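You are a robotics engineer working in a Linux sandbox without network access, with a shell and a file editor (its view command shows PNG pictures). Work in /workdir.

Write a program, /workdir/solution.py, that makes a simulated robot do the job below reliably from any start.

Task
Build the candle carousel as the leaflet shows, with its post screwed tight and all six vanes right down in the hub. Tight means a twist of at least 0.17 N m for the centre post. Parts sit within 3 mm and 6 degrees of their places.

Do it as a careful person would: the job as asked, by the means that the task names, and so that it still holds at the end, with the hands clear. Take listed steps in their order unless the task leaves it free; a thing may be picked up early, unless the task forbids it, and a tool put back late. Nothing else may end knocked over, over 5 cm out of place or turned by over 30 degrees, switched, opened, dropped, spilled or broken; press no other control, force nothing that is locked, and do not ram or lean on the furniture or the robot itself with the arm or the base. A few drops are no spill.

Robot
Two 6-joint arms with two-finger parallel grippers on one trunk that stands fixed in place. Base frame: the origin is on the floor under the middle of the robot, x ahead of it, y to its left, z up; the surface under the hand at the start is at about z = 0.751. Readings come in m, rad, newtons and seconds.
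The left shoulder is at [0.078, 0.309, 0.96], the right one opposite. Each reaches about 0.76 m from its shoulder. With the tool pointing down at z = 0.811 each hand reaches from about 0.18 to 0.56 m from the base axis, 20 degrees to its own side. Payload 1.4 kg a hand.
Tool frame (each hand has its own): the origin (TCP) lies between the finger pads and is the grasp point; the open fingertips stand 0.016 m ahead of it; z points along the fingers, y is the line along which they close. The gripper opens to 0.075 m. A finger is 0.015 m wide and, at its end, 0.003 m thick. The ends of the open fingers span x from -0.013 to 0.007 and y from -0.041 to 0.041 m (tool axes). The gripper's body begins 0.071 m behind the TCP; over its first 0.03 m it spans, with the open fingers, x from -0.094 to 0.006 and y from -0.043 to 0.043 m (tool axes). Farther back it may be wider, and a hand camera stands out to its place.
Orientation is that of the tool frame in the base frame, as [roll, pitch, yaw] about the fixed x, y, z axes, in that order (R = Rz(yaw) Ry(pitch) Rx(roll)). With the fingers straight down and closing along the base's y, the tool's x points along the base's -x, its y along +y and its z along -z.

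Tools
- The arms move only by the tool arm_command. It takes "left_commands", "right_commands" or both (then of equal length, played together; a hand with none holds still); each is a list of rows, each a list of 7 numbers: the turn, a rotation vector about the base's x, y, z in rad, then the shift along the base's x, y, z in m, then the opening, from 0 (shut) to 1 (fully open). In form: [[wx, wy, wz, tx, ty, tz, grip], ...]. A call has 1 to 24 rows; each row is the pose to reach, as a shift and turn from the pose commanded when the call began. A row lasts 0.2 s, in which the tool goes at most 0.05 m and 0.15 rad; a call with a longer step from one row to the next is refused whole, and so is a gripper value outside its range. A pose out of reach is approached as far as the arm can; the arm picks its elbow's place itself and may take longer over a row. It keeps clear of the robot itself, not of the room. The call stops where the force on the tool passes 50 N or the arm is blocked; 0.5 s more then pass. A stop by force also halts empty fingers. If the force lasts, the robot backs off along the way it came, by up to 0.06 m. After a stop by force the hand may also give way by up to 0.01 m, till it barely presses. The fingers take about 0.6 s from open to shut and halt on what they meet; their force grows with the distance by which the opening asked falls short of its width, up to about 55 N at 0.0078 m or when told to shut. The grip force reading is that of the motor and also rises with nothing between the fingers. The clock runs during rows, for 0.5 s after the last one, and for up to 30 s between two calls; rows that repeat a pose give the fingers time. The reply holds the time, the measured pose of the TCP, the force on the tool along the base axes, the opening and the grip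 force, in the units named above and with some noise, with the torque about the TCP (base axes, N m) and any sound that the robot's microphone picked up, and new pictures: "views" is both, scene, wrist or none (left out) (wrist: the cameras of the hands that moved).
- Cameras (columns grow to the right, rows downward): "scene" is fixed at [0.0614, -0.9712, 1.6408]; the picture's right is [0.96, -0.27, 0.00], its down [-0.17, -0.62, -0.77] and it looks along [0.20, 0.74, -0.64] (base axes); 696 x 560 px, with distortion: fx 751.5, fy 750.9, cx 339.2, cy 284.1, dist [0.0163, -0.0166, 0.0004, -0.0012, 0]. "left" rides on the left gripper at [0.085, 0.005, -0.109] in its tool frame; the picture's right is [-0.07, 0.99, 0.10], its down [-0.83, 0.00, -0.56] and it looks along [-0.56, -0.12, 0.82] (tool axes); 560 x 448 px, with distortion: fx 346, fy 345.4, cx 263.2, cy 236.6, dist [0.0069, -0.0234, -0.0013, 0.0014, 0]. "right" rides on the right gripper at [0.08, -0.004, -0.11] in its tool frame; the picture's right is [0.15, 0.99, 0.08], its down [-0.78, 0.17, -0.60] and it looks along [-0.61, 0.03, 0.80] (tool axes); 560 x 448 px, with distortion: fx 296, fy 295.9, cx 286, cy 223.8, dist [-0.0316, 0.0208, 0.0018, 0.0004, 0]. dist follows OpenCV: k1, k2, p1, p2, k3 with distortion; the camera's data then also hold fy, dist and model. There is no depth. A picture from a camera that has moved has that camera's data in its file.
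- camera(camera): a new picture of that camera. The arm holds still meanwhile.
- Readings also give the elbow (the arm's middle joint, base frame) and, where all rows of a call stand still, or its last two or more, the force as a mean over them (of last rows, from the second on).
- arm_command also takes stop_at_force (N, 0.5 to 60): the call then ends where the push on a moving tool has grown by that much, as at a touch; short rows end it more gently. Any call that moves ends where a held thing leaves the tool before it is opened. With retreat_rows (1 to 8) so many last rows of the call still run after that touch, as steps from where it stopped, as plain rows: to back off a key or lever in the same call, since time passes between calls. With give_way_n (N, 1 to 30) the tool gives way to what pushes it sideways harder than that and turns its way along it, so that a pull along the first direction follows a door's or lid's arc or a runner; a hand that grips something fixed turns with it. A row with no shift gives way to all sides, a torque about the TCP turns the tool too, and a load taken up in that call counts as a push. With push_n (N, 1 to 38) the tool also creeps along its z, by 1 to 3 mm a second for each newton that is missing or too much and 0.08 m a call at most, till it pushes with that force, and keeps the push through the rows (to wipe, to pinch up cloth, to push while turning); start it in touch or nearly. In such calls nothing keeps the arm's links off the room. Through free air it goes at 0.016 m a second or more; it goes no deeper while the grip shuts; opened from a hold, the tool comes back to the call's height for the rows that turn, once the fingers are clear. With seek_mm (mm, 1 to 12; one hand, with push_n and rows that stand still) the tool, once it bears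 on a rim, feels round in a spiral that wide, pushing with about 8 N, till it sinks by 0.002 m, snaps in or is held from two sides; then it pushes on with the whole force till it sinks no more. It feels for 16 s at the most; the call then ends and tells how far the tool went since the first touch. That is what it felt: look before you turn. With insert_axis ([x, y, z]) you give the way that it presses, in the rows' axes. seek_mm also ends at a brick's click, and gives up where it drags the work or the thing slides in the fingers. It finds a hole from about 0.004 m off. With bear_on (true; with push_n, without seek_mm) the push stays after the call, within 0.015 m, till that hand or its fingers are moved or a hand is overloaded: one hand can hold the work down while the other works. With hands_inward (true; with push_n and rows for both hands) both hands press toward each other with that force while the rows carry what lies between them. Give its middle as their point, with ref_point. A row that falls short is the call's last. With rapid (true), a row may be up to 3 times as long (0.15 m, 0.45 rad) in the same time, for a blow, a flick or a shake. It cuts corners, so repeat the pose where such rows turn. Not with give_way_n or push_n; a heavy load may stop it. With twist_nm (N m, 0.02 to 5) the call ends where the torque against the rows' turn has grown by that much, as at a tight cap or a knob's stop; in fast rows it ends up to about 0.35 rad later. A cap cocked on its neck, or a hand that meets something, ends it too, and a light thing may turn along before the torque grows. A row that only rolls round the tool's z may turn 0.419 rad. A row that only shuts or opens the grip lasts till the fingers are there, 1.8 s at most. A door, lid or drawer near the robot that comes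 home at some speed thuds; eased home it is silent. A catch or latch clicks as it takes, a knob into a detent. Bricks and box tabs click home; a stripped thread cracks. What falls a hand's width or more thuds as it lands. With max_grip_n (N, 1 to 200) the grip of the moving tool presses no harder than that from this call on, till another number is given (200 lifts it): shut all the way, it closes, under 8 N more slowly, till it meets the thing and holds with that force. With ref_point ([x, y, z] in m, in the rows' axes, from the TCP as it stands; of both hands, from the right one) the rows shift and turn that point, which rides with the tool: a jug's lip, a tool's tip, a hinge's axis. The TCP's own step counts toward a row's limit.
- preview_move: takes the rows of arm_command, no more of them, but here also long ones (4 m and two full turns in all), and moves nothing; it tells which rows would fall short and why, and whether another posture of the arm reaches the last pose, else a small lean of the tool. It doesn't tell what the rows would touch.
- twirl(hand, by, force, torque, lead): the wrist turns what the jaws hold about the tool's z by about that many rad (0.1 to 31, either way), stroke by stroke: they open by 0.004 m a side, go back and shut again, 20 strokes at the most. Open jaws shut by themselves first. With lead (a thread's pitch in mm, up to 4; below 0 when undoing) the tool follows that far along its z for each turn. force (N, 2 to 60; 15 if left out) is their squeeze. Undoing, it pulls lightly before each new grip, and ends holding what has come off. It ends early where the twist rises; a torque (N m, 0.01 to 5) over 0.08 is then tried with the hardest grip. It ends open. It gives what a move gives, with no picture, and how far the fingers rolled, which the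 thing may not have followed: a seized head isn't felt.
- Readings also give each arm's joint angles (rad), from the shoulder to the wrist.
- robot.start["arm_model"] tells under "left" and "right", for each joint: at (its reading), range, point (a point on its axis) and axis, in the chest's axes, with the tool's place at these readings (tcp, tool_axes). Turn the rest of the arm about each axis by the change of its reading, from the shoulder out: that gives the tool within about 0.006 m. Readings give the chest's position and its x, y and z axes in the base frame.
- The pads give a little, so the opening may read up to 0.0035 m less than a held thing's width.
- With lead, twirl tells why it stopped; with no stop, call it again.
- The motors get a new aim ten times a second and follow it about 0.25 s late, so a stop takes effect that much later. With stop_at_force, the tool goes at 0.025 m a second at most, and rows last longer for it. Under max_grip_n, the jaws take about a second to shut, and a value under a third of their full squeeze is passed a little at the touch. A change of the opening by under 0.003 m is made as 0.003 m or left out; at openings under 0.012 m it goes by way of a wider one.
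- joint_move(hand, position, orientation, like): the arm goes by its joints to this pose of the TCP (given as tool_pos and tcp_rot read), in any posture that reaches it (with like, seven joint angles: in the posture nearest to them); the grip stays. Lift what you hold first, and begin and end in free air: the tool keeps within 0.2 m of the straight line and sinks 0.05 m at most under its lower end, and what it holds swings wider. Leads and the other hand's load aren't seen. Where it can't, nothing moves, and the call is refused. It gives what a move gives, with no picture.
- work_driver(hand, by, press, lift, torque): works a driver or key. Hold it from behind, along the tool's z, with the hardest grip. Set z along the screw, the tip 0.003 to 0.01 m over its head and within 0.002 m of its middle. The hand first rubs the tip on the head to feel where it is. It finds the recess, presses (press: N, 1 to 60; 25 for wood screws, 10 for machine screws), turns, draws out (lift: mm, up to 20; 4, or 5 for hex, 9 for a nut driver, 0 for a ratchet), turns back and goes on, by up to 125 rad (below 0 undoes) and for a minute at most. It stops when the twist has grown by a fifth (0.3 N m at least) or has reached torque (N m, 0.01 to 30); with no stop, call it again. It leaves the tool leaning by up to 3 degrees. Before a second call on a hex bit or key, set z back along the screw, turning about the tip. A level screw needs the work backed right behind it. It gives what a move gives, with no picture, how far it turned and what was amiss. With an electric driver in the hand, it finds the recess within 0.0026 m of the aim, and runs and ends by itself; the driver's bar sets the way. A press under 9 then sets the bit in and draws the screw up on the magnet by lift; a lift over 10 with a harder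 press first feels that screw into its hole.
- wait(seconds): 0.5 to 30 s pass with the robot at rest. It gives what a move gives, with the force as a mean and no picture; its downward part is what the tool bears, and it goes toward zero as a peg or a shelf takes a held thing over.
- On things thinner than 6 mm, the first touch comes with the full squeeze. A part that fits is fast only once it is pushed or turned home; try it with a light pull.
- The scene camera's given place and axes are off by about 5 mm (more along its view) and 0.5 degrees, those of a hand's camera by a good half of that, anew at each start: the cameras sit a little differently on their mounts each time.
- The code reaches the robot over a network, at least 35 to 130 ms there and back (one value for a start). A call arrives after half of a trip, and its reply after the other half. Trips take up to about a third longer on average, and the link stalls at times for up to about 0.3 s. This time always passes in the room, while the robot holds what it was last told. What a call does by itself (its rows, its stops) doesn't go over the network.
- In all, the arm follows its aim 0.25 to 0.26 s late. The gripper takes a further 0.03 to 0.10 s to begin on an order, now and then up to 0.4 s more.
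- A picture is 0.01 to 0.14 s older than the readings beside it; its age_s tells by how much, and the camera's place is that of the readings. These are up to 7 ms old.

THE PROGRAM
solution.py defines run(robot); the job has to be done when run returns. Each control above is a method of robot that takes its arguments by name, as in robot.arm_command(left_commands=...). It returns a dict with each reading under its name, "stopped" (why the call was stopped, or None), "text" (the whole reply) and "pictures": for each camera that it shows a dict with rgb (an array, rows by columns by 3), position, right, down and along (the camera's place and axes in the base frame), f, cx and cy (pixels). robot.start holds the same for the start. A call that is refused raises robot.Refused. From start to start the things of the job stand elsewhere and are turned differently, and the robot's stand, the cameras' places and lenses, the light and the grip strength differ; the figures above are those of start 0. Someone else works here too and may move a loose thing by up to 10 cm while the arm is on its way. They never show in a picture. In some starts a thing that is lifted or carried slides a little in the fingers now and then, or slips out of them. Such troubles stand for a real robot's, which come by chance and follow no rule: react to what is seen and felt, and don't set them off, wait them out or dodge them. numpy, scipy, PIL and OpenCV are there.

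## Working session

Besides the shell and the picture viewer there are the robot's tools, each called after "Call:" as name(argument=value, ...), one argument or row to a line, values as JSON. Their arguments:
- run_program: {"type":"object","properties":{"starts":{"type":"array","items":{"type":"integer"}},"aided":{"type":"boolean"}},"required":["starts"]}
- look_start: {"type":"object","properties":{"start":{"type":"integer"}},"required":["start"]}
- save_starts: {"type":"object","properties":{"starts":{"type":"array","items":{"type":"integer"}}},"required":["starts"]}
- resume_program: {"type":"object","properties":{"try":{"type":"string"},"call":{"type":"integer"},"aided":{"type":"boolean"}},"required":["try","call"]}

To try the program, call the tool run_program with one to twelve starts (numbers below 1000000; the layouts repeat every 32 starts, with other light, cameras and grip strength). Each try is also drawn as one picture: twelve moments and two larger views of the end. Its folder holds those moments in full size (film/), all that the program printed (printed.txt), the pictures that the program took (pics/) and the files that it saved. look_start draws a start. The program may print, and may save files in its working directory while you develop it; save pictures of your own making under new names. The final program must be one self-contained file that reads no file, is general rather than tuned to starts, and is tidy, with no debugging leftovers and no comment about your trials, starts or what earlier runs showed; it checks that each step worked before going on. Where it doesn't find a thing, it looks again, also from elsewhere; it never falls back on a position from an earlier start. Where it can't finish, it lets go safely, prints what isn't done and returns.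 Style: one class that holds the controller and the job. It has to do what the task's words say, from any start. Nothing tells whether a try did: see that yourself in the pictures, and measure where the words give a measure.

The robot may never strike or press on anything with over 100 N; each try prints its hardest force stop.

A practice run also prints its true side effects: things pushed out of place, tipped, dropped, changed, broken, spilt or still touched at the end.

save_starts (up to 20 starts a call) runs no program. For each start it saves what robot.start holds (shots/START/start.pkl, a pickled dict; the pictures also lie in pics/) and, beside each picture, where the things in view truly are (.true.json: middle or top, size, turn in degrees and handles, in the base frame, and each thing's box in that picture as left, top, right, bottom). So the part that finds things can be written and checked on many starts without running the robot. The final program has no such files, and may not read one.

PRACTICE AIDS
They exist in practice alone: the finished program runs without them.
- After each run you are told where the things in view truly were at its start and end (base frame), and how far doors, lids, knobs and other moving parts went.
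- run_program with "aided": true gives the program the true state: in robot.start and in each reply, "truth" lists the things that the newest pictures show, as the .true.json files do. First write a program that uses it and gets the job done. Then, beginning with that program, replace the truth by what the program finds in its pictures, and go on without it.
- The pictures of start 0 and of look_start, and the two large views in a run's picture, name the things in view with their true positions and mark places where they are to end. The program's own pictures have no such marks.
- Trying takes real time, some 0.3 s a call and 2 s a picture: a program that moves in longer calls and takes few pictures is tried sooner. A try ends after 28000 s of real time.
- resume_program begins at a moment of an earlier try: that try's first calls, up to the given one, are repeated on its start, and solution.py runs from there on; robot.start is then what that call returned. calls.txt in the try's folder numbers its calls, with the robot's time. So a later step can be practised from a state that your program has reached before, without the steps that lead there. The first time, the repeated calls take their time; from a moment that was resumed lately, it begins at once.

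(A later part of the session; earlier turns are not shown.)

```bash
cd /workdir && ls && wc -l src/*.py && cat mk.sh x1.py dev.py
```

```text
__pycache__
bundle.py
core.py
cs.py
cs2.py
dev.py
e1.py
e2.py
e3.py
e4.py
e5.py
ed.py
fake.py
gp.py
hs.py
lg
lr
mc.py
mk.sh
mont.py
mt.py
mv.py
old
pics
ps.py
pv.py
rg.py
runs
shots
sm
sn.py
solution.py
src
src_037
src_drag
start0
t1.py
t10.py
t11.py
t12.py
t13.py
t14.py
t2.py
t3.py
t4.py
t5.py
t6.py
t7.py
t8.py
t9.py
tg.py
tr.py
v
x1.py
x2.py
x7.py
x8.py
   151 src/a_geom.py
    85 src/b_shapes.py
   264 src/c_vision.py
    81 src/d_room.py
    89 src/e_search.py
    53 src/f_grasps.py
   395 src/m_class.py
   287 src/n_survey.py
   227 src/o_hands.py
   398 src/p_job.py
     4 src/q_run.py
  2034 total
#!/bin/sh
cd /workdir; cat src/[a-y]_*.py dev.py $1 > solution.py; python3 -m py_compile solution.py
def run(robot):
    go(robot,limit=9)

# ================================================================ development only
import pickle,time,builtins,os,traceback,sys
np.set_printoptions(precision=3,suppress=True,linewidth=200,legacy='1.25')
_lf=open('out.txt','w')
def print(*a): builtins.print(*a,file=_lf,flush=True)
def mm(v): return (np.asarray(v)*1e3).round(1)
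def fm(v,k=1): return '('+' '.join('%.*f'%(k,x) for x in np.ravel(v))+')'
def tw(T): t=twist(T);return '%sd %smm'%(fm(t[:3]/DEG),fm(t[3:]*1e3))
NAMES={'base':'carousel base','post':'centre post','hub':'vane hub','candle':'candle','vane':'wooden vane','leaflet':'leaflet','post board':'post board','vane board':'vane board'}
CEN={'post':[0,0,72.8],'hub':[0,0,12],'candle':[0,0,37],'vane':[38.3,0,-5.5],'base':[0,0,15.5]}
class Spy:
    def __init__(s,r): s.r=r;s.start=r.start;s.Refused=r.Refused;s.n=0;s.truth={};s.t=0;s.last_truth=[];s.note(r.start)
    def note(s,r):
        s.t=r.get('time',s.t)
        if r.get('truth') is not None and r.get('pictures'): s.last_truth=r['truth']
    def __getattr__(s,k):
        def f(**kw):
            s.n+=1;r=getattr(s.r,k)(**kw);s.note(r)
            ex=[l for l in r['text'].split('\n') if l and not l.startswith(('time','left_','right_','chest','stops so far','taken','left joints','right joints'))]
            if ex:print('  !#%d'%s.n,k,' | '.join(ex)[:260])
            return r
        return f
class Stop(Exception):pass
class Dev(Carousel):
    limit=99
    def __init__(s,robot):
        Carousel.__init__(s,Spy(robot));os.makedirs('views',exist_ok=True)
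    def say(s,*a): print('#%d t%.0f'%(s.robot.n,s.robot.t),*a)
    def look(s,arm):
        v=Carousel.look(s,arm);v.n=s.robot.n;v.truth=s.robot.last_truth
        pickle.dump(dict(rgb=v.rgb,valid=np.packbits(v.valid>0),focal=v.focal,centre=v.centre,T=v.T,tool=v.tool,told=v.told,side=arm.side,opening=v.opening,white=arm.white,other=(s.width(s.other(arm)),v.hands[1].T),truth=v.truth,scale=s.scale,table=s.table,things=s.things),open('views/%04d.pkl'%v.n,'wb'))
        return v
    def true(s,name,near=None):
        L=[t for t in s.robot.last_truth if t['name'].endswith(name) and 'centre' in t]
        if near is not None:L.sort(key=lambda t:norm(np.array(t['centre'])-near))
        return L
    def vs(s,t,TR=None):
        c=s.spot(t,CEN.get(t.kind,[0,0,0]));L=[u for u in TR or s.robot.last_truth if u['name'].endswith(NAMES[t.kind]) and 'centre' in u]
        if not L:return ''
        u=min(L,key=lambda u:norm(u['centre']-c))
        return 'err%s tilt %.0f/%d'%(fm((c-u['centre'])*1e3,0),angle(t.T[:3,2],Z)/DEG,u['tilt'])+(' dyaw %.0f'%(wrap(heading(t.T[:3,0])-u['yaw']*DEG)/DEG) if t.kind=='vane' else '')
    def check(s,tag):
        s.say('CHECKPOINT',tag);pickle.dump({**{k:v for k,v in vars(s).items() if k not in('robot','reply','log')},'n':s.robot.n,'last_reply':{k:v for k,v in s.reply.items() if k!='pictures'}},open('state_%d.pkl'%s.robot.n,'wb'))
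    def st(s,arm):
        T=s.tool(arm);A=s.aim(arm)
        return 'lag%s F%s w%.1f'%(fm((T[:3,3]-A[:3,3])*1e3),fm(s.reply[arm.side+'_ft_force'],0),s.reply[arm.side+'_width']*1e3)
    def snap(s,view,things,tag,**k): cv2.imwrite('views/%04d_%s.jpg'%(view.n,tag),draw(view,things,text='%d %s'%(view.n,tag),**k),[1,92])
    def calibrate(s,V):
        s.log=None
        try:Carousel.calibrate(s,V)
        finally:s.say('cal',s.log,'scale %.3f'%(s.scale*1e3),[round(b['size'][0]/.14,3) for b in s.true('base')],s.vs(s.base))
    def make_map(s,V):
        try:Carousel.make_map(s,V)
        finally:
            TR=[t for v in V for t in v.truth];s.say('map',len(s.things),'missing',{k:n for k in FITS for n in [s.lacking(k)-sum(t.kind==k and t not in s.stand() for t in s.things)] if n},'edge %.2f'%s.bench[0,3],'base',fm(s.base.T[:3,3],3),'%.2f'%s.base.match)
            for t in s.things:
                if t.kind in SITES and(t.T[2,2]<.99 or t.match<.7):print('     ',t.kind,fm(middle(t),2),'%.2f'%t.match,s.vs(t,TR))
    def locate(s,arm,t):
        s.log=None
        try:Carousel.locate(s,arm,t)
        finally:
            if s.log:s.say(' locate',t.kind,tw(inv(s.log[1])@t.T),'m%.2f'%t.match,s.vs(t));s.snap(s.log[0],[t],'loc',pad=25)
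    def see_hold(s,arm):
        t=arm.load
        try:Carousel.see_hold(s,arm)
        finally:s.say(' held',tw(inv(s.log[1])@t.T),'m%.2f'%getattr(t,'match',0),s.st(arm));s.snap(s.log[0],[t],'held',pad=25)
    def reach_for(s,offers,moves=()):
        try:g=Carousel.reach_for(s,offers,moves)
        except Setback:s.say(' reach',*[s.st(a) for a in s.arms if a.aiming is not None]);raise
        s.say('grasp',g.arm.side,g.thing.kind,'cost %.1f'%g.cost,'r%d'%g.relays,'w%.0f'%(g.width*1e3),'lean %.0f'%(angle(g.T[:3,2],-Z)/DEG),'slack %.2f'%s.joints(g.arm,s.aim(g.arm))[1],s.st(g.arm));return g
    def best_grasp(s,o,m=()):
        g=Carousel.best_grasp(s,o,m)
        if g and sys._getframe(1).f_code.co_name=='reach_for' and g.cost>9:s.say(' try cost %.1f w%.0f/%.0f slant %.0f at %s lee %.0f'%(g.cost,g.width*1e3,g.opening*1e3,norm(twist(inv(g.T)@g.held)[:3])/DEG,fm(apply(g.held,.012*Z)/s.scale,0),s.leeway*1e3))
        return g
    def take(s,g,f):
        try:Carousel.take(s,g,f)
        except Setback:s.say(' take',s.st(g.arm));raise
    def choose_seat(s,arm):
        r=Carousel.choose_seat(s,arm);s.say('seat',arm.load.number,'cost %.1f'%s.log);return r
    def measure(s,arm,t):
        try:return Carousel.measure(s,arm,t)
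        finally:
            V,t,h=s.log
            o=inv(h.T@t.seat)@t.T;f=apply(o,FITS[t.kind].foot*s.scale*Z);b=s.true('base')
            s.say('  meas',t.kind,'h%.1f'%(o[2,3]*1e3),fm(f[:2]*1e3),fm(twist(o)[:3]/DEG if t.kind=='vane' else o[:2,2]/DEG),'m%.2f %.2f'%(t.match,h.match),s.st(arm),*['B%s %d %d'%(fm(np.array(u['centre'][:2])*1e3,0),u['yaw'],u['tilt']) for u in b],*['P%d'%u['yaw'] for u in s.true(NAMES['post' if t.kind=='post' else 'hub'])[:t.kind in('post','vane')]])
            for v in V:s.snap(v,[t,h],'meas',pad=15)
    def stroke(s,arm,*a):
        r=Carousel.stroke(s,arm,*a);s.say('stroke %.2f'%r);return r
    def tighten(s,arm,stroke):
        r=Carousel.tighten(s,arm,stroke);s.say('tighten',fm(s.log,2));return r
    def on_setback(s):
        s.say('   at',' > '.join(f.name for f in traceback.extract_tb(sys.exc_info()[2])[1:]));s.check('setback');Dev.limit-=1
        if Dev.limit<=0:raise Stop()
    def persist(s,task,*a):
        name=task.__name__
        if not a:
            if name in vars(s).setdefault('passed',[]):return
        s.check(name+' '+' '.join(a))
        if s.until and s.until(s,name,*a):raise Stop()
        Carousel.persist(s,task,*a);s.passed.append(name)
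def draw(view,things,size=420,others=(),full=False,pad=12,text=None):
    U=[project(view,apply(t.T,outline(view,t,[o for o in [*things,*others] if o is not t]+view.hands,2)[0])) for t in things]
    uv=np.vstack(U+[np.zeros((0,2))]);ins=(uv>0).all(1)&(uv<view.valid.shape[::-1]).all(1)
    lo,hi=(np.zeros(2),np.array(view.valid.shape[::-1],float)) if full or not ins.any() else (uv[ins].min(0)-pad,uv[ins].max(0)+pad)
    k=size/(hi-lo).max()
    im=cv2.warpAffine(view.rgb[...,::-1],np.array([[k,0,-lo[0]*k],[0,k,-lo[1]*k]]),(size,int(size*0.8) if full else size),flags=cv2.INTER_CUBIC).clip(0,255).astype(np.uint8)
    for j,u in enumerate(U):
        for p in ((u-lo)*k).clip(-1e4,1e4): cv2.circle(im,tuple((p*16).astype(int)),11 if k>1.5 else 5,[(255,255,0),(255,0,255),(0,255,0)][j%3],-1,cv2.LINE_AA,4)
    if text:cv2.putText(im,text,(2,12),0,0.42,(0,0,0),3);cv2.putText(im,text,(2,12),0,0.42,(0,255,255),1)
    return im
class _U(pickle.Unpickler):
    def find_class(s,m,n): return Record if n in('Record','SimpleNamespace') else super().find_class(m,n)
import types as _t
Record.__reduce__=lambda s:(_t.SimpleNamespace,(),{k:v for k,v in vars(s).items() if k!='log'})
def resume(robot,path):
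    s=Dev.__new__(Dev);s.robot=Spy(robot);s.reply=robot.start;os.makedirs('views',exist_ok=True);vars(s).update(_U(open('/workdir/runs/'+path,'rb')).load());s.robot.n=s.n
    s.set_scale(s.scale);reshape(s)
    for a in s.arms:vars(a).setdefault('push',0.0)
    return s
def reshape(s):
    for t in s.things:t.shape,t.blocks=s.shapes[t.kind],s.blocks[t.kind]
    for k,L in s.fitted.items():
        for i in L if k!='hub' else ():h=s.host(k);h.shape=joined(h.shape,s.shapes[k],s.seats(k)[i]);h.blocks=h.blocks+placed(s.blocks[k],s.seats(k)[i])
def go(robot,state=None,until=None,limit=99,recover=False,cls=None):
    Dev.limit=limit;s=resume(robot,state) if state else (cls or Dev)(robot);Dev.until=staticmethod(until) if until else None;t=time.time();c=time.process_time()
    try:
        if recover:s.free_hands(True);s.survey(1.5)
        s.build()
    except Stop:pass
    except Exception:print(traceback.format_exc())
    s.say('END real %.0f cpu %.0f'%(time.time()-t,time.process_time()-c),{k:len(v) for k,v in s.fitted.items()});return s
```

```bash
cd /workdir && cat src/p_job.py src/q_run.py
```

```text
    # ------------------------------------------------------------ moving the stand

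    def handles(self, thing, sites, leans, round_=True, play=0.018):
        """Offers, for the free arms, to hold a standing thing by these sites (frame in the thing, site)."""
        offers = []
        for T, site in sites:
            grasps = make_grasps(site, self.scale, round_, leans, play)
            grasps.T = grasps.held = T @ grasps.T
            grasps.costs += abs(grasps.lean - 22) / 40
            offers += [(arm, thing, grasps) for arm in self.arms if not arm.load]
        return offers

    def stand_handles(self):
        if self.fitted["post"]:
            return self.handles(self.base, [(self.seats("post")[0], SITES["post"][0])], (15, 60))
        return self.handles(self.base, [(np.eye(4), (cup + 27 * Z, 0, 2 * CUP_R, 4, 0)) for cup in CUPS], (0, 45))

    def shove(self, grasp, moves):
        """Leads what the fingers are round through these moves, and leaves it there."""
        arm = grasp.arm
        self.follow(arm, moves[np.r_[:len(moves), -1, -1]] @ self.aim(arm), lead=1)
        self.let_go(arm)
        grasp.thing.T = self.aim(arm) @ shift(0.035 * Z) @ inv(grasp.T)
        self.locate(arm, grasp.thing)
        self.park(arm)

    def place_stand(self, gain=0.01):
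        """Slides the base to where the arms reach it best, if that is better by this much; tells whether it did."""
        here, radius = self.base.T[:3, 3], BASE_R * self.scale
        places = here + np.vstack([0 * Z, grid(*[np.arange(-0.2, 0.201, 0.01)] * 2, [0])])
        others = [thing for thing in self.things if thing not in self.stand()]
        blocks = [b for thing in others for b in placed(thing.blocks, thing.T)]
        room = distance(blocks, np.linspace(here, places, 12) + 0.004 * Z, 0.2) - radius
        deep = apply(inv(self.bench), places)[:, 0]
        near = np.min([norm((places - middle(thing))[:, :2], axis=1) for thing in others], axis=0)
        left, right = (norm((places - arm.shoulder)[:, :2], axis=1) for arm in self.arms)
        farther, nearer = np.maximum(left, right), np.minimum(left, right + 0.04)
        costs = (0.6 * farther.clip(0.43) + farther.clip(0.57) + 1.2 * nearer.clip(0.45)
                 + (0.35 - places[:, 0]).clip(0) + 1.3 * (0.11 - deep).clip(0) + 5 * (radius + 0.02 - deep).clip(0)
                 + (0.15 - near).clip(0) + (0.025 - room[-1]).clip(0) + 0.05 * norm(places - here, axis=1))
        best = np.argmin(costs + (room.min(0) < min(0.012, room[0, 0] - 1 * MM)))
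        if costs[best] > costs[0] - gain or self.hub or self.started:
            return False
        moves = shift(np.linspace(0, 1, 22)[:, None] * (places[best] - here))
        grasp = self.reach_for(self.stand_handles(), moves[[10, -1]])
        self.take(grasp, 40)
        self.shove(grasp, moves)
        return True

    def swing(self, by, start=0.0, pace=6):
        """Moves that turn clockwise about the post, from start by this many degrees."""
        turns = start + np.linspace(0, by, int(abs(by) / pace) + 2)[1:, None]
        return about(self.base.T[:3, 3], -turns * DEG * Z)

    def turn_stand(self):
        """Turns the stand by its post, to bring another cup within reach."""
        moves = self.swing(45)
        grasp = self.reach_for(self.stand_handles(), moves[-1:])
        self.take(grasp, 40)
        self.shove(grasp, moves)

    def awkward(self, arm, poses):
        """The cost of fitting a vane from these tool poses: off the heading that is watched best, or short of reach."""
        askew = wrap(heading(-poses[..., :3, 0]) - 0.6 * heading(self.base.T[:3, 3] - arm.shoulder))
        slack = self.joints(arm, np.array([poses, shift(0.02 * Z) @ poses]))[1].min(0)
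        return abs(askew) + 0.3 / slack.clip(0.02)

    def turn_hub(self, arm, grasp, within):
        """Turns the hub, with shut fingers set behind a vane, till a free slot suits this arm with this grasp."""
        turns = np.arange(-180, 180, 5)
        for _ in range(7):
            homes = self.hub.T @ self.seats("vane")[self.free_seats("vane")] @ grasp
            costs = self.awkward(arm, about(self.base.T[:3, 3], -turns[:, None, None] * DEG * Z) @ homes).min(1)
            by = turns[np.argmin(costs + abs(turns) / 500)].clip(-65, 65)
            if costs[turns == 0] < costs.min() + within or abs(by) < 10 or not self.fitted["vane"]:
                break
            gaps = pose(np.sign(by) * 30 * DEG * Z) @ self.seats("vane")[self.fitted["vane"]]
            offers = self.handles(self.hub, [(T, ((19, 0, 0), 0, 0, 1, 0)) for T in gaps], (0, 45), play=1 * MM)
            idle = np.sign(by) * 17
            moves = np.vstack([self.swing(by + idle, pace=2.5), self.swing(-idle, by + idle)])
            self.shove(self.reach_for(offers, moves[-4::-12]), moves)

    # ------------------------------------------------------------ fitting

    def host(self, kind):
        return self.hub if kind == "vane" else self.base

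    def seats(self, kind):
        seats = FITS[kind].seats.copy()
        seats[:, :3, 3] *= self.scale
        return seats

    def free_seats(self, kind):
        return [k for k in range(len(FITS[kind].seats)) if k not in self.fitted[kind]]

    def lacking(self, kind):
        """How many parts of this kind are still loose."""
        return len(self.free_seats(kind)) - bool(self.started and self.started.kind == kind)

    def choose_seat(self, arm):
        """Gives the load the free seat that the arm reaches best; tells whether there is one."""
        part, kind = arm.load, arm.load.kind
        numbers, spins = grid(self.free_seats(kind), [0] if kind == "vane" else range(0, 360, 10)).astype(int).T
        seats = self.seats(kind)[numbers] @ pose(spins[:, None] * DEG * Z)
        home = self.host(kind).T @ seats @ inv(arm.hold)
        stops = [home, shift((FITS[kind].entry * self.scale + 0.014) * Z) @ home, home @ shift(-0.03 * Z)]
        stops += [self.swing(60)[-1] @ home] * (kind == "post")
        costs = self.rate(arm, stops, arm.grasp.width + 0.009, least=0.002 if kind == "vane" else 0.006)
        cramped = self.clearance(arm, self.pushed(arm, home, 22), loaded=False, blocks=self.trunk(arm))
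        costs += (kind == "vane") * self.awkward(arm, home) - 60 * cramped.clip(None, 0)
        part.number, part.seat = numbers[costs.argmin()], seats[costs.argmin()]
        self.log = costs.min()  # dev
        return costs.min() < np.inf

    def over_seat(self, arm, height):
        """The tool's pose that holds the load this high above its seat, leaning a little where the reach demands it."""
        part = arm.load
        T = self.host(part.kind).T @ part.seat @ shift(height * Z)
        foot = apply(T, FITS[part.kind].foot * self.scale * Z)
        poses = about(foot, np.arange(7)[:, None] * DEG * unit(np.cross(foot - arm.shoulder, Z))) @ T @ inv(arm.hold)
        return poses[np.argmax(self.joints(arm, poses)[1].clip(None, 0.04))]

    def bring_over(self, arm, height):
        """Carries the load over a free seat; where it reaches none, the other hand turns one toward it."""
        host = self.host(arm.load.kind)
        for _ in range(10):
            if self.choose_seat(arm):
                goal = self.over_seat(arm, height)
                self.travel(arm, goal)
                self.see_hold(arm)
                self.locate(arm, host)
                if apart(goal, self.over_seat(arm, height), 12, 15) < 1:
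                    return
            else:
                self.park(arm)
                if host is self.hub:
                    self.turn_hub(arm, inv(arm.hold), 0.3)
                elif not self.place_stand():
                    self.turn_stand()
        arm.grasp.relays = 1
        raise Setback(f"no seat can be reached with the {arm.load.kind}")

    def watch_seat(self, arm, part):
        """Has the other hand watch the seat, clear of where this one will go and of where it is told to go to push."""
        fit_, seat = FITS[part.kind], self.host(part.kind).T @ part.seat
        homes = (seat @ inv(part.T) @ self.aim(arm))[None]
        if part.kind == "post":
            homes = self.swing(90)[::3] @ self.aim(arm)
        sweep = np.vstack([self.pushed(arm, homes, share * fit_.pushes[-1]) for share in (0, 0.5, 1)])
        mouth = apply(seat, (fit_.foot + fit_.entry) * self.scale * Z)
        self.watch(self.other(arm), mouth, apply(seat, part.shape.pieces[0].centre), 12 if part.kind == "hub" else 22, sweep)

    def measure(self, arm, part):
        """Sees with both cameras how the part stands to its seat: its height, its foot's miss and its skew."""
        views, host, tries = [self.look(arm), self.look(self.other(arm))], self.host(part.kind), []
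        part.doubt = doubt(6, 6 if part.kind in ("vane", "hub") else 0.1, 4)
        host.doubt = doubt(0.5, 10, 6, 4) if host is self.base else doubt(3, 10, 6, 4)
        for bend in (0, -5, 5, -10):  # a push bends the arm, unseen by its readings
            move = shift(bend * MM * Z)
            things = [Record(**{**vars(part), "T": part.T if arm.load else move @ part.T}),
                      Record(**{**vars(host), "T": move @ host.T})]
            aside = Record(**{**vars(views[1]), "T": move @ self.bias @ views[1].T})
            fitted = fit([views[0], aside], things, self.around(part, host), ROUGH[:1] + ROUGH, (0.6 * DEG, 3 * MM))
            tries.append((*things, fitted))
            if min(thing.match for thing in things) > 0.82:
                break
        seen, seen_host, fitted = max(tries, key=lambda t: t[0].match * t[1].match)
        self.log = fitted, seen, seen_host  # dev
        if min(seen.match, seen_host.match) < 0.5:
            raise Setback(f"the {part.kind} or its seat isn't where it should be")
        part.T, host.T, self.bias = seen.T, seen_host.T, fitted[1].T @ inv(views[1].T)
        if arm.load:
            arm.hold = inv(views[0].tool) @ part.T
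        off = inv(host.T @ part.seat) @ part.T
        foot = apply(off, FITS[part.kind].foot * self.scale * Z)
        skew = norm(twist(off)[:3]) if part.kind == "vane" else angle(off[:3, 2], Z)
        return Record(height=off[2, 3], miss=norm(foot[:2]), skew=skew)

    def line_up(self, arm, height):
        """Brings the load exactly over its seat, at this height."""
        for above in (0.003, 0, 0, 0, 0):
            self.settle(arm, self.over_seat(arm, height + above), (2 if above else 0.5) * MM)
            off = self.measure(arm, arm.load)
            if not above and off.miss < 0.4 * FITS[arm.load.kind].play * MM and off.skew < 1.5 * DEG:
                break

    def start_part(self, arm):
        """Lines the load up over its seat under the other hand's camera, and lowers it into the seat's mouth."""
        part = arm.load
        entry = FITS[part.kind].entry * self.scale
        self.bring_over(arm, entry + 0.016)
        self.watch_seat(arm, part)
        self.measure(arm, part)
        for _ in range(3):
            self.line_up(arm, entry + 0.003)
            self.glide(arm, self.over_seat(arm, entry - 0.005), 0.0005)
            low, off = self.aim(arm), self.measure(arm, part)
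            if off.miss > FITS[part.kind].play * MM or off.height > entry + 2.5 * MM:
                self.glide(arm, shift(0.012 * Z) @ low, 0.001)
                if self.measure(arm, part).height > off.height + 2 * MM:
                    continue
                self.glide(arm, low, 0.001)  # the seat came up with it, so it has entered after all
            self.started = self.last_started = part
            part.fellows = len(self.loose(part.kind))
            return
        raise Setback(f"the {part.kind} missed its seat")

    def ease_off(self, arm):
        """Takes the push away without moving the tool; returns how its readings spring back as the arm unbends."""
        before = self.tool(arm)
        for count in (8, 3):
            parts = np.linspace(0, 1, count)
            self.follow(arm, between(self.aim(arm), self.tool(arm), parts), 0, arm.push * (1 - parts))
        return self.tool(arm) @ inv(before)

    def push_home(self, arm):
        """Pushes the load down, harder each time, till it is seen to sit or to jam."""
        part, host, height = arm.load, self.host(arm.load.kind), np.inf
        self.grip(arm, 0, FITS[part.kind].squeeze)
        self.measure(arm, part)
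        for push in FITS[part.kind].pushes:
            parts = (np.arange(1, 21) / 14).clip(0, 1)
            self.follow(arm, between(self.aim(arm), self.over_seat(arm, -1 * MM), parts),
                        np.r_[[0.5] * 16, 0.3, 0, 0, 0], arm.push + parts * (push - arm.push))
            off = self.measure(arm, part)
            stalled = off.height > height - 0.3 * MM
            jammed = off.miss > 3 * MM or stalled and off.skew > 5 * DEG
            if off.height < (1 if stalled else 0.3) * MM or jammed:
                break
            height = off.height
        spring = self.ease_off(arm)
        host.T, self.bias = spring @ host.T, spring @ self.bias

    def twist_felt(self, arm):
        """The torque about the post with which it resists the hand."""
        force, torque = (np.array(self.reply[f"{arm.side}_ft_{key}"]) for key in ("force", "torque"))
        return (torque + np.cross(self.tool(arm)[:3, 3] - self.base.T[:3, 3], force))[2]

    def tighten(self, arm, stroke):
        """Turns the post while pressing the base onto the table, till it resists; returns the greatest twist."""
        start, push, twists = self.aim(arm), FITS["post"].pushes[-1], []
        self.follow(arm, [start] * 8, 0, np.linspace(0, push, 8))
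        for turned in range(0, stroke, 4):
            share = 1 if turned < stroke / 2 else 0.6  # fingers that slip turn harder under less push
            self.follow(arm, self.swing(4, turned)[[-1] * 3] @ start, 0, share * push)
            twists.append(self.twist_felt(arm))
            if twists[-1] > 0.55 or sum(felt > 0.3 for felt in twists) > 3:
                break
        self.log = twists  # dev
        self.ease_off(arm)
        return max(twists)

    def stroke(self, arm, by, push):
        """Turns the post clockwise under a light push; returns the twist at the end."""
        poses = self.swing(by) @ self.aim(arm)
        self.follow(arm, poses[np.r_[:len(poses), -1, -1, -1]], 0, push * np.arange(1, len(poses) + 4).clip(0, 3) / 3)
        felt = self.twist_felt(arm)
        self.log = [felt]  # dev
        self.ease_off(arm)
        return felt

    def screw_home(self, post):
        """Screws the post down stroke by stroke, then tightens it; returns the arm."""
        offers = self.handles(post, [(np.eye(4), SITES["post"][0])], (15, 60))
        by = next((by for by in (80, 60) if self.best_grasp(offers, self.swing(by + 10)[-1:])), 40)
        grasp = self.reach_for(offers, self.swing(by + 10)[-1:])
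        arm, hard, first = grasp.arm, False, shift(-post.T[:3, 3]) @ self.aim(grasp.arm)
        self.watch_seat(arm, post)
        off = self.measure(arm, post)
        for _ in range(2400 // by):
            before = self.base.T
            self.take(grasp, 200 if hard else 30)
            felt = self.tighten(arm, by) if hard else self.stroke(arm, by, FITS["post"].pushes[1])
            self.grip(arm, grasp.opening)
            arm.load = None
            self.locate(arm, self.base)
            post.T = self.base.T @ post.seat @ shift(off.height * Z)
            off = self.measure(arm, post)
            if hard and felt > TIGHT and off.height < 1 * MM:
                return arm
            hard = felt > 0.13 or abs(wrap(heading(self.base.T[:3, 0]) - heading(before[:3, 0]), np.pi / 2)) > 6 * DEG
            goal = shift(post.T[:3, 3]) @ first
            self.follow(arm, self.swing(-by, by) @ goal)
            self.settle(arm, goal, 1.2 * MM)
        raise Setback("the post doesn't come tight")

    def fetch(self, kind):
        """Gets a part into a hand by a grasp with which it can be fitted; returns the arm."""
        arm = next((arm for arm in self.arms if arm.load), None)
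        if not arm:
            self.place_stand(0.025)
            arm = self.pick(kind)
        for _ in range(5):
            if not arm.grasp.relays:
                return arm
            arm = self.hand_over(arm)
        raise Setback(f"no hand gets the {kind} the right way round")

    def take_again(self, part):
        """Takes hold of a part that stands in its seat, and has the other hand watch; returns the arm."""
        fit_, is_vane = FITS[part.kind], part.kind == "vane"
        sites = [((x, 0, 3.5), 0, 3.8, 5, x / 3) for x in (3, 7, 11)] if is_vane else SITES[part.kind][:1]
        offers = self.handles(part, [(np.eye(4), site) for site in sites], fit_.leans[::2], not is_vane, 0.011)
        grasp = self.reach_for(offers)
        self.watch_seat(grasp.arm, part)
        self.measure(grasp.arm, part)
        self.settle(grasp.arm, part.T @ grasp.T, 0.8 * MM)
        self.take(grasp, fit_.squeeze)
        return grasp.arm

    def install(self, kind):
        """Fetches a part, fits it and checks that it sits. After a setback it goes on from where things stand."""
        arm = None
        if not self.started:
            arm = self.fetch(kind)
            self.start_part(arm)
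        part = self.started
        if kind == "post":
            if arm:
                self.stroke(arm, 60, FITS[kind].pushes[0])
                self.let_go(arm, 0.018)
                self.park(self.other(arm))
            arm = self.screw_home(part)
        else:
            arm = arm or self.take_again(part)
            self.push_home(arm)
        self.let_go(arm)
        off = self.measure(arm, part)
        if off.height > 1.5 * MM or off.miss > 2 * MM or off.skew > 8 * DEG:
            raise Setback(f"the {kind} doesn't sit right down")
        self.fitted[kind].append(part.number)
        self.started = self.last_started = None
        if kind == "hub":
            self.hub = part
        else:
            host = self.host(kind)
            host.shape = joined(host.shape, part.shape, part.seat)
            host.blocks = host.blocks + placed(part.blocks, part.seat)
            self.things.remove(part)
        self.park(self.other(arm))
        self.park(arm)

    # ------------------------------------------------------------ the job

    def free_hands(self, keep):
        """After a setback: lets go of what stands, lifts away what is carried and, unless it is kept, sets it down."""
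        self.reply, self.leeway = self.robot.wait(seconds=1.5), 0.0
        for arm in self.arms:
            try:
                self.steady(arm)
            except self.robot.Refused:
                self.park(self.other(arm))
                self.steady(arm)
            if arm.aiming is not None:
                self.letdowns.append(arm.aiming)
            carried = arm.load and arm.load not in (*self.stand(), self.other(arm).load) and self.holds(arm)
            if not carried and (arm.load or arm.aiming is not None):
                self.let_go(arm)
            arm.aiming = None
        for arm in sorted(self.arms, key=lambda arm: bool(arm.load)):
            if arm.load and not keep:
                self.put_down(arm)
            self.park(arm)

    def persist(self, task, *arguments):
        """Does a task; after each setback it frees the hands, looks again and has another go."""
        for attempt in range(ATTEMPTS):
            try:
                if attempt:
                    self.free_hands(keep=attempt % 2)
                    if self.bench is not None:
                        self.survey(1.5)
                return task(*arguments)
            except (Setback, self.robot.Refused) as why:
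                print(f"Setback: {why}.")
                self.on_setback()  # dev
        raise Setback("no further way to try")

    def give_up(self):
        """Frees the hands as far as that can be done safely."""
        for _ in range(3):
            try:
                return self.free_hands(keep=False)
            except (Setback, self.robot.Refused) as why:
                print(f"The hands aren't clear yet: {why}.")

    def build(self):
        try:
            for task in (self.get_bearings, self.place_stand, self.tune_arms):
                self.persist(task)
            for kind, fit_ in FITS.items():
                while len(self.fitted[kind]) < len(fit_.seats):
                    self.persist(self.install, kind)
            print("The carousel is built.")
        except Setback:
            left = {kind: len(fit_.seats) - len(self.fitted[kind]) for kind, fit_ in FITS.items()}
            print("Not done. Still to fit:", ", ".join(f"{count} {kind}" for kind, count in left.items() if count))
            self.give_up()


def run(robot):
    Carousel(robot).build()
```

```bash
cd /workdir && cat src/o_hands.py src/f_grasps.py
```

```text
    # ------------------------------------------------------------ taking hold and letting go

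    def rate(self, arm, stops, opening, skip=(), least=0.005):
        """Cost of passing through the stops (each one tool pose per way): the tighter reach and room, the higher."""
        slack = self.joints(arm, np.array(stops))[1].min(0)
        costs, within, blocks = np.full(len(slack), np.inf), slack > 0.03, self.obstacles(arm, skip)
        room = np.min([self.clearance(arm, T[within], opening, loaded=False, blocks=blocks) for T in stops], axis=0)
        costs[within] = np.where(room > least, 0.05 / slack[within] + 0.012 / room.clip(least, 0.025), np.inf)
        return costs

    def best_grasp(self, offers, moves=()):
        """The cheapest grasp on offer (arm, thing, grasps) by which the thing can make these moves, or None."""
        best = Record(cost=np.inf)
        for arm, thing, grasps in offers:
            poses, costs = thing.T @ grasps.T, grasps.costs + grasps.risks
            for T in self.letdowns:
                costs += 3 * np.exp(-apart(T, poses, 30, 30) ** 2)
            fair = costs < best.cost
            if fair.any():
                stops = [shift(self.leeway * Z) @ poses[fair], poses[fair] @ shift(-HOVER * Z)]
                costs[fair] += self.rate(arm, stops, grasps.opening)
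            fair = costs < best.cost
            if len(moves) and fair.any():
                stops = [move @ poses[fair] for move in moves]
                costs[fair] += self.rate(arm, stops, grasps.width, [thing]) / 2
            k = costs.argmin()
            if costs[k] < best.cost:
                best = Record(cost=costs[k], arm=arm, thing=thing, T=grasps.T[k], held=grasps.held[k],
                              width=grasps.width, opening=grasps.opening, relays=int(grasps.costs[k] / RELAY))
        return best if best.cost < np.inf else None

    def locate(self, arm, thing):
        """Sees exactly where the thing is, as this arm reckons."""
        view, start, tries = self.look(arm), thing.T, []
        thing.doubt = doubt(0.7, 6, 8, 4) if thing is self.base else doubt(4, 6, 8, 5)
        for reach in (0, 30):
            thing.T = start
            slide_onto(view, thing, thing.shape.pieces[0].stuff, reach)
            if self.refine([view], thing, ROUGH):
                tries.append(dict(vars(thing)))
        vars(thing).update(max(tries, key=lambda t: t["support"], default={"T": start}))
        self.log = view, start  # dev
        if not tries:
            raise Setback(f"the {thing.kind} isn't where it was seen")

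    def reach_for(self, offers, moves=()):
        """Puts open fingers round the best of the offers, looking on the way; returns the grasp."""
        for _ in range(3):
            grasp = self.best_grasp(offers, moves)
            if not grasp:
                raise Setback(f"no hand can take hold of the {offers[0][1].kind}")
            arm, thing = grasp.arm, grasp.thing
            arm.aiming = thing.T @ grasp.T
            self.travel(arm, arm.aiming @ shift(-HOVER * Z), grasp.opening)
            self.locate(arm, thing)
            if apart(arm.aiming, thing.T @ grasp.T, 5, 10) < 1:
                break
            offers = [offer for offer in offers if offer[0] is arm and offer[1] is thing]
        self.glide(arm, thing.T @ grasp.T @ shift(-0.02 * Z), 0.004)
        self.locate(arm, thing)
        self.glide(arm, thing.T @ grasp.T @ shift(-0.01 * Z), 0.003)
        self.settle(arm, thing.T @ grasp.T, 0.8 * MM)
        failures = sum(norm((T - arm.aiming)[:3, 3]) < 0.07 for T in self.letdowns)
        allowed = 0.005 + self.leeway + 0.003 * min(failures, 2) * (middle(thing)[2] < self.table + 0.03)
        if norm((inv(self.aim(arm)) @ self.tool(arm))[:3, 3] * [1, 1, 0.8]) > allowed:
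            raise Setback(f"the fingers don't get round the {thing.kind}")
        return grasp

    def holds(self, arm):
        return 0.4 * MM < self.width(arm) < arm.grasp.width + 2 * MM

    def take(self, grasp, squeeze):
        """Closes the fingers on the thing."""
        arm = grasp.arm
        arm.grasp = grasp
        self.grip(arm, 0, squeeze)
        if not self.holds(arm):
            self.grip(arm, grasp.opening)
            raise Setback(f"the fingers missed the {grasp.thing.kind}")
        arm.load, arm.hold = grasp.thing, inv(self.tool(arm)) @ grasp.thing.T @ grasp.T @ inv(grasp.held)

    def let_go(self, arm, play=0.009):
        """Opens the fingers a little and draws the hand back."""
        if arm.push:
            self.ease_off(arm)
        if arm.opening == 0:
            self.grip(arm, min(self.width(arm) + play + 1.5 * MM, OPEN))
        arm.load = arm.aiming = None
        poses = self.aim(arm) @ shift(np.linspace(-0.001, -0.035, 13)[:, None] * Z)
        count = np.argmax(np.r_[self.joints(arm, poses)[1] < -0.015, True])
        if count:
            self.follow(arm, poses[:count], lead=1)
        arm.droop = np.zeros(6)

    def see_hold(self, arm):
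        """Sees that the load sits between the fingers as it was taken, or else how it has slid."""
        view, part, tries = self.look(arm), arm.load, []
        if part.kind == "vane" and self.width(arm) < 6 * MM < arm.grasp.width:  # the stem has rolled flat
            arm.hold = arm.hold @ pose(wrap(heading(arm.hold[1, 1:3]), np.pi) * X)
        self.log = view, view.tool @ arm.hold  # dev
        for spreads, passes, bonus in ((doubt(0.5, 0.5, 0.5), FINE, 0.15), (doubt(10, 5, 4), ROUGH[:1] + ROUGH, 0)):
            part.T, part.doubt = view.tool @ arm.hold, spreads
            if self.holds(arm) and self.refine([view], part, passes):
                tries.append((part.match + bonus, part.T))
        if not tries:
            raise Setback(f"the {part.kind} isn't in the fingers as it was taken")
        part.T = max(tries, key=lambda t: t[0])[1]
        arm.hold = inv(view.tool) @ part.T

    def meeting_poses(self, giver):
        """Tool poses in which an arm can hold a part out to the other one, high over the table."""
        place = np.array([max(self.bench[0, 3] + 0.06, 0.37), 0, self.table + 0.32])
        yaw, lean, roll = grid([-25, 0, 25], [30, 55, 80], np.arange(-90, 91, 30)).T * DEG
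        poses = shift(place) @ hand_turn(heading(place - giver.shoulder) + yaw, lean) @ pose(roll[:, None] * Z)
        return poses[self.joints(giver, poses)[1] > 0.08]

    def fitting_costs(self, arm, kind):
        """For each grasp of a part's first site, the cost of fitting the part with it; endless where that can't be."""
        first, (least, best, most) = self.grasps[kind][0], FITS[kind].leans
        toward = heading(self.base.T[:3, 3] - arm.shoulder)
        seat = self.seats(kind)[0] if kind == "vane" else shift(self.seats(kind)[0, 2, 3] * Z)
        seats = pose((toward - first.yaw * DEG)[:, None] * Z, self.base.T[:3, 3]) @ seat
        seats[:, 2, 3] += self.host(kind).T[2, 3] - self.base.T[2, 3]
        slack = self.joints(arm, shift([[0 * Z], [0.035 * Z]]) @ seats @ first.T)[1].min(0)
        fits = (first.lean >= least) & (first.lean <= most) & (slack > 0.15) & np.isfinite(first.costs)
        hiding = 1.5 * (kind == "vane") * (first.yaw > 0)  # that way round, the blade hides the hub
        return np.where(fits, abs(first.lean - best) / 40 + 0.2 / slack.clip(0.15) + hiding, np.inf)

    def passable(self, giver, grasps, kind):
        """For each grasp, whether the other hand can take the part straight from it as it is to be fitted."""
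        taker, first = self.other(giver), self.grasps[kind][0]
        costs = self.fitting_costs(taker, kind).reshape(-1, 48)
        finals = first.T[(costs < costs.min(1, keepdims=True) + 0.25).ravel() & (first.yaw % 45 == 0)]
        takes = inv(grasps.T[:96])[:, None] @ finals  # further grasps only go round a round part
        balls = hand_balls(first.opening, taker.mount)
        places = balls[:, :3] @ np.swapaxes(takes[..., :3, :3], 2, 3) + takes[..., None, :3, 3]
        given, taken = np.nonzero((distance(hand_blocks(grasps.width), places) - balls[:, 3]).min(2) > 0.014)
        gives = self.meeting_poses(giver)[:, None]
        takes = gives @ takes[given, taken]
        aside = ((takes - gives) @ np.r_[-WRIST_TO_TCP, 1])[..., 1] * np.sign(taker.shoulder[1])
        ways = ((inverse(taker.shoulder, takes)[1] > 0.2) & (aside > 0.12)).sum(0)
        return np.resize(np.isin(np.arange(96), given[ways > 1]), len(grasps.T))

    def offers(self, arms, parts):
        """All grasps of loose parts; each hand-over that is needed before the part can be fitted costs RELAY."""
        result, kind = [], parts[0].kind
        for arm in arms:
            for grasps in self.grasps[kind]:
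                costs = grasps.costs + RELAY * ~self.passable(arm, grasps, kind)
                if grasps is self.grasps[kind][0]:
                    costs = np.minimum(costs, self.fitting_costs(arm, kind))
                result += [(arm, part, Record(**{**vars(grasps), "costs": costs})) for part in parts]
        return result

    def pick(self, kind):
        """Picks up the loose part of this kind that is easiest to get; returns the arm."""
        parts = self.loose(kind)
        if not parts:
            raise Setback(f"no loose {kind} is in sight")
        free = [part for part in parts if not self.covered(part)]
        offers, moves = self.offers(self.arms, free or parts), [shift(LIFT * Z)]
        if kind == "vane":
            offers += [(arm, part, slanted(grasps, play)) for arm, part, grasps in offers for play in (0.01, 0.02)]
        for wider, self.leeway in ((0, 0), (0.02, 0), (0.04, 0), (0.04, 0.003), (0.06, 0.006), (0.08, 0.009)):
            self.fence_in(wider)
            grasp = self.best_grasp(offers, moves)
            if grasp and (grasp.cost < 2 * RELAY or wider):
                break
        if grasp and kind == "vane":
            fitter = self.other(grasp.arm) if grasp.relays % 2 else grasp.arm
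            final = self.grasps[kind][0].T[self.fitting_costs(fitter, kind).argmin()]
            self.turn_hub(fitter, final if grasp.relays else grasp.T, 1.2)
        grasp, self.leeway = self.reach_for(offers, moves), 0.0
        arm, start = grasp.arm, self.aim(grasp.arm)
        self.take(grasp, min(FITS[kind].squeeze, 40))
        grasp.thing.rest = grasp.thing.T
        for height in (LIFT / 2, LIFT):
            self.glide(arm, shift(height * Z) @ start, 0.0016, shake=0.3)
            if self.aim(arm)[2, 3] - self.tool(arm)[2, 3] > 0.008:
                self.glide(arm, start, 0.002, shake=0.3)
                self.grip(arm, grasp.opening)
                raise Setback(f"the {kind} sticks")
        self.see_hold(arm)
        arm.aiming = None
        return arm

    def covered(self, part):
        """Whether another loose part lies over this one."""
        blocks = [b for other in self.around(part) if other.kind in SITES for b in placed(other.blocks, other.T)]
        dots = apply(part.T, block_dots(part.blocks, 0.006))
        return distance(blocks, dots + np.arange(0.006, LIFT, 0.002)[:, None, None] * Z, 0.001).min() < 0

    def hand_over(self, giver):
        """Holds the load out over the table, where the other hand takes it by a better grasp; returns that arm."""
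        taker, part, meant = self.other(giver), giver.load, giver.meant
        offers, poses = self.offers([taker], [part]), self.meeting_poses(giver)
        poses, costs = poses[self.clearance(giver, poses) > 0.025], []
        for T in poses:
            giver.meant, part.T = self.joints(giver, T)[0], T @ giver.hold
            costs.append(getattr(self.best_grasp(offers), "cost", np.inf))
        giver.meant, part.T = meant, self.tool(giver) @ giver.hold
        if not np.isfinite(costs).any():
            raise Setback(f"the {part.kind} can't be handed over")
        self.travel(giver, poses[np.argmin(costs)])
        self.settle(giver, self.aim(giver), 2 * MM)
        self.see_hold(giver)
        self.take(self.reach_for(offers), min(FITS[part.kind].squeeze, 40))
        self.let_go(giver, 0.018)
        self.park(giver)
        self.see_hold(taker)
        taker.aiming = None
        return taker

    def put_down(self, arm):
        """Sets the load down on a free spot of the table, the way up that it was found."""
        part = arm.load
        places = PLACES[::8, ::8][self.area[::8, ::8]]
        places = places[(apply(inv(self.bench), places)[:, 0] > 0.08) & (norm(places - arm.shoulder * [1, 1, 0], axis=1) < 0.6)]
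        lie = shift(-part.rest[:3, 3]) @ part.rest
        lie[2, 3] = self.table - apply(lie, block_dots(part.blocks))[:, 2].min()
        poses = (pose(np.arange(12)[:, None, None] * 30 * DEG * Z, places) @ lie @ inv(arm.hold)).reshape(-1, 4, 4)
        slack = self.joints(arm, poses)[1]
        above = self.choose(arm, shift(0.02 * Z) @ poses[slack > 0.08], -slack[slack > 0.08], 0.019)
        self.travel(arm, above)
        self.glide(arm, shift(-0.021 * Z) @ above, 0.001)
        self.let_go(arm, 0.018)

# ---------------------------------------------------------------- grasps

HAND_DOWN = pose(np.pi * Y)
HOVER, LIFT = 0.045, 0.035
RELAY = 4.0

# Where the fingers may close: place, roll of their closing line about x, width, depth between them, cost.
SITES = {"post": [((0, 0, 104), 0, 2 * POST_R, 9, RELAY), ((0, 0, 50), 0, 13, 6, RELAY)],
         "candle": [((0, 0, 57), 0, 2 * CANDLE_R, 9, RELAY), ((0, 0, 14), 0, 2 * CANDLE_R, 4, RELAY)],
         "hub": [((0, 0, 15), 0, 2 * HUB_R, 7, RELAY)],
         "vane": [((4, 0, 2.5), 0, 3.8, 5, RELAY), ((24, 0, 0), 0, 3.8, 3, RELAY + 0.5),
                  ((16, 0, 0), 90, 2 * STEM_HALF, 3, RELAY + 1), ((74, 0, 0), 30, 42.1, 6, RELAY),
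                  ((68, 13, 7.5), 120, 2, 4, RELAY), ((68, -13, -7.5), 120, 2, 4, RELAY),
                  ((0, 0, -17), 0, 3.8, 4, RELAY + 0.5), ((55, 0, 0), 30, 36, 4, RELAY + 2),
                  *[((x, 0, 0), side * roll, width, 4, RELAY + 3) for x in (11, 23)
                    for roll, width in ((22, 8), (45, 11), (68, 12.4)) for side in (-1, 1)]]}


def hand_turn(yaw, pitch=0.0):
    """Tool orientations: fingers down, camera looking toward yaw, then leaned ahead."""
    yaw, pitch = (np.asarray(a, float)[..., None] for a in (yaw, pitch))
    return pose(yaw * Z) @ pose(-pitch * Y) @ HAND_DOWN


def make_grasps(site, scale, round_, leans=(-180, 179), play=0.018):
    """Tool poses that close on a site, in its part's frame; a round part can be taken from all sides."""
    place, roll, width, depth, cost = site
    yaw, lean = grid(np.arange(0, 360, 15 if round_ else 180), np.arange(leans[0], leans[1] + 1, 7.5)).T
    T = (pose(roll * DEG * X, np.array(place) * scale) @ hand_turn(yaw * DEG, lean * DEG)
         @ shift(np.array([0.3 * depth, 0, depth - 16]) * MM))
    return Record(T=T, held=T, place=np.array(place) * scale, yaw=yaw, lean=lean, costs=np.full(len(T), float(cost)),
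                  risks=0.0, width=width * scale, opening=min(width * scale + play, OPEN))


def slanted(grasps, play):
    """The same grasps, begun at a slant: the closing fingers turn the part till it is held as by the straight ones."""
    slants = lathe((18 * DEG, 0), (36 * DEG, 0), count=8)[:, [0, 2, 1]]
    turns = about(grasps.place, slants @ grasps.T[0, :3, :3].T)
    return Record(T=np.vstack(turns[:, None] @ grasps.T), held=np.tile(grasps.T, (len(turns), 1, 1)),
                  costs=np.tile(grasps.costs, len(turns)), risks=np.repeat(8 + 3 * norm(slants, axis=1), len(grasps.T)),
                  width=grasps.width, opening=grasps.width + play)


def part_grasps(kind, blocks, scale):
    """A loose part's grasps, site by site; those whose fingers would close on more than the site are barred."""
    families, dots = [make_grasps(site, scale, kind != "vane") for site in SITES[kind]], block_dots(blocks, 0.005)
    for grasps in families:
        x, y, z = np.moveaxis((dots - grasps.T[:, None, :3, 3]) @ grasps.T[:, :3, :3], 2, 0) / MM
        caught = (z < 18) & (x < 7) & (x > 0.85 * z - 23) & (abs(y) > grasps.width / MM / 2 + 1)
        grasps.costs[caught.any(1)] = np.inf
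    return families
```

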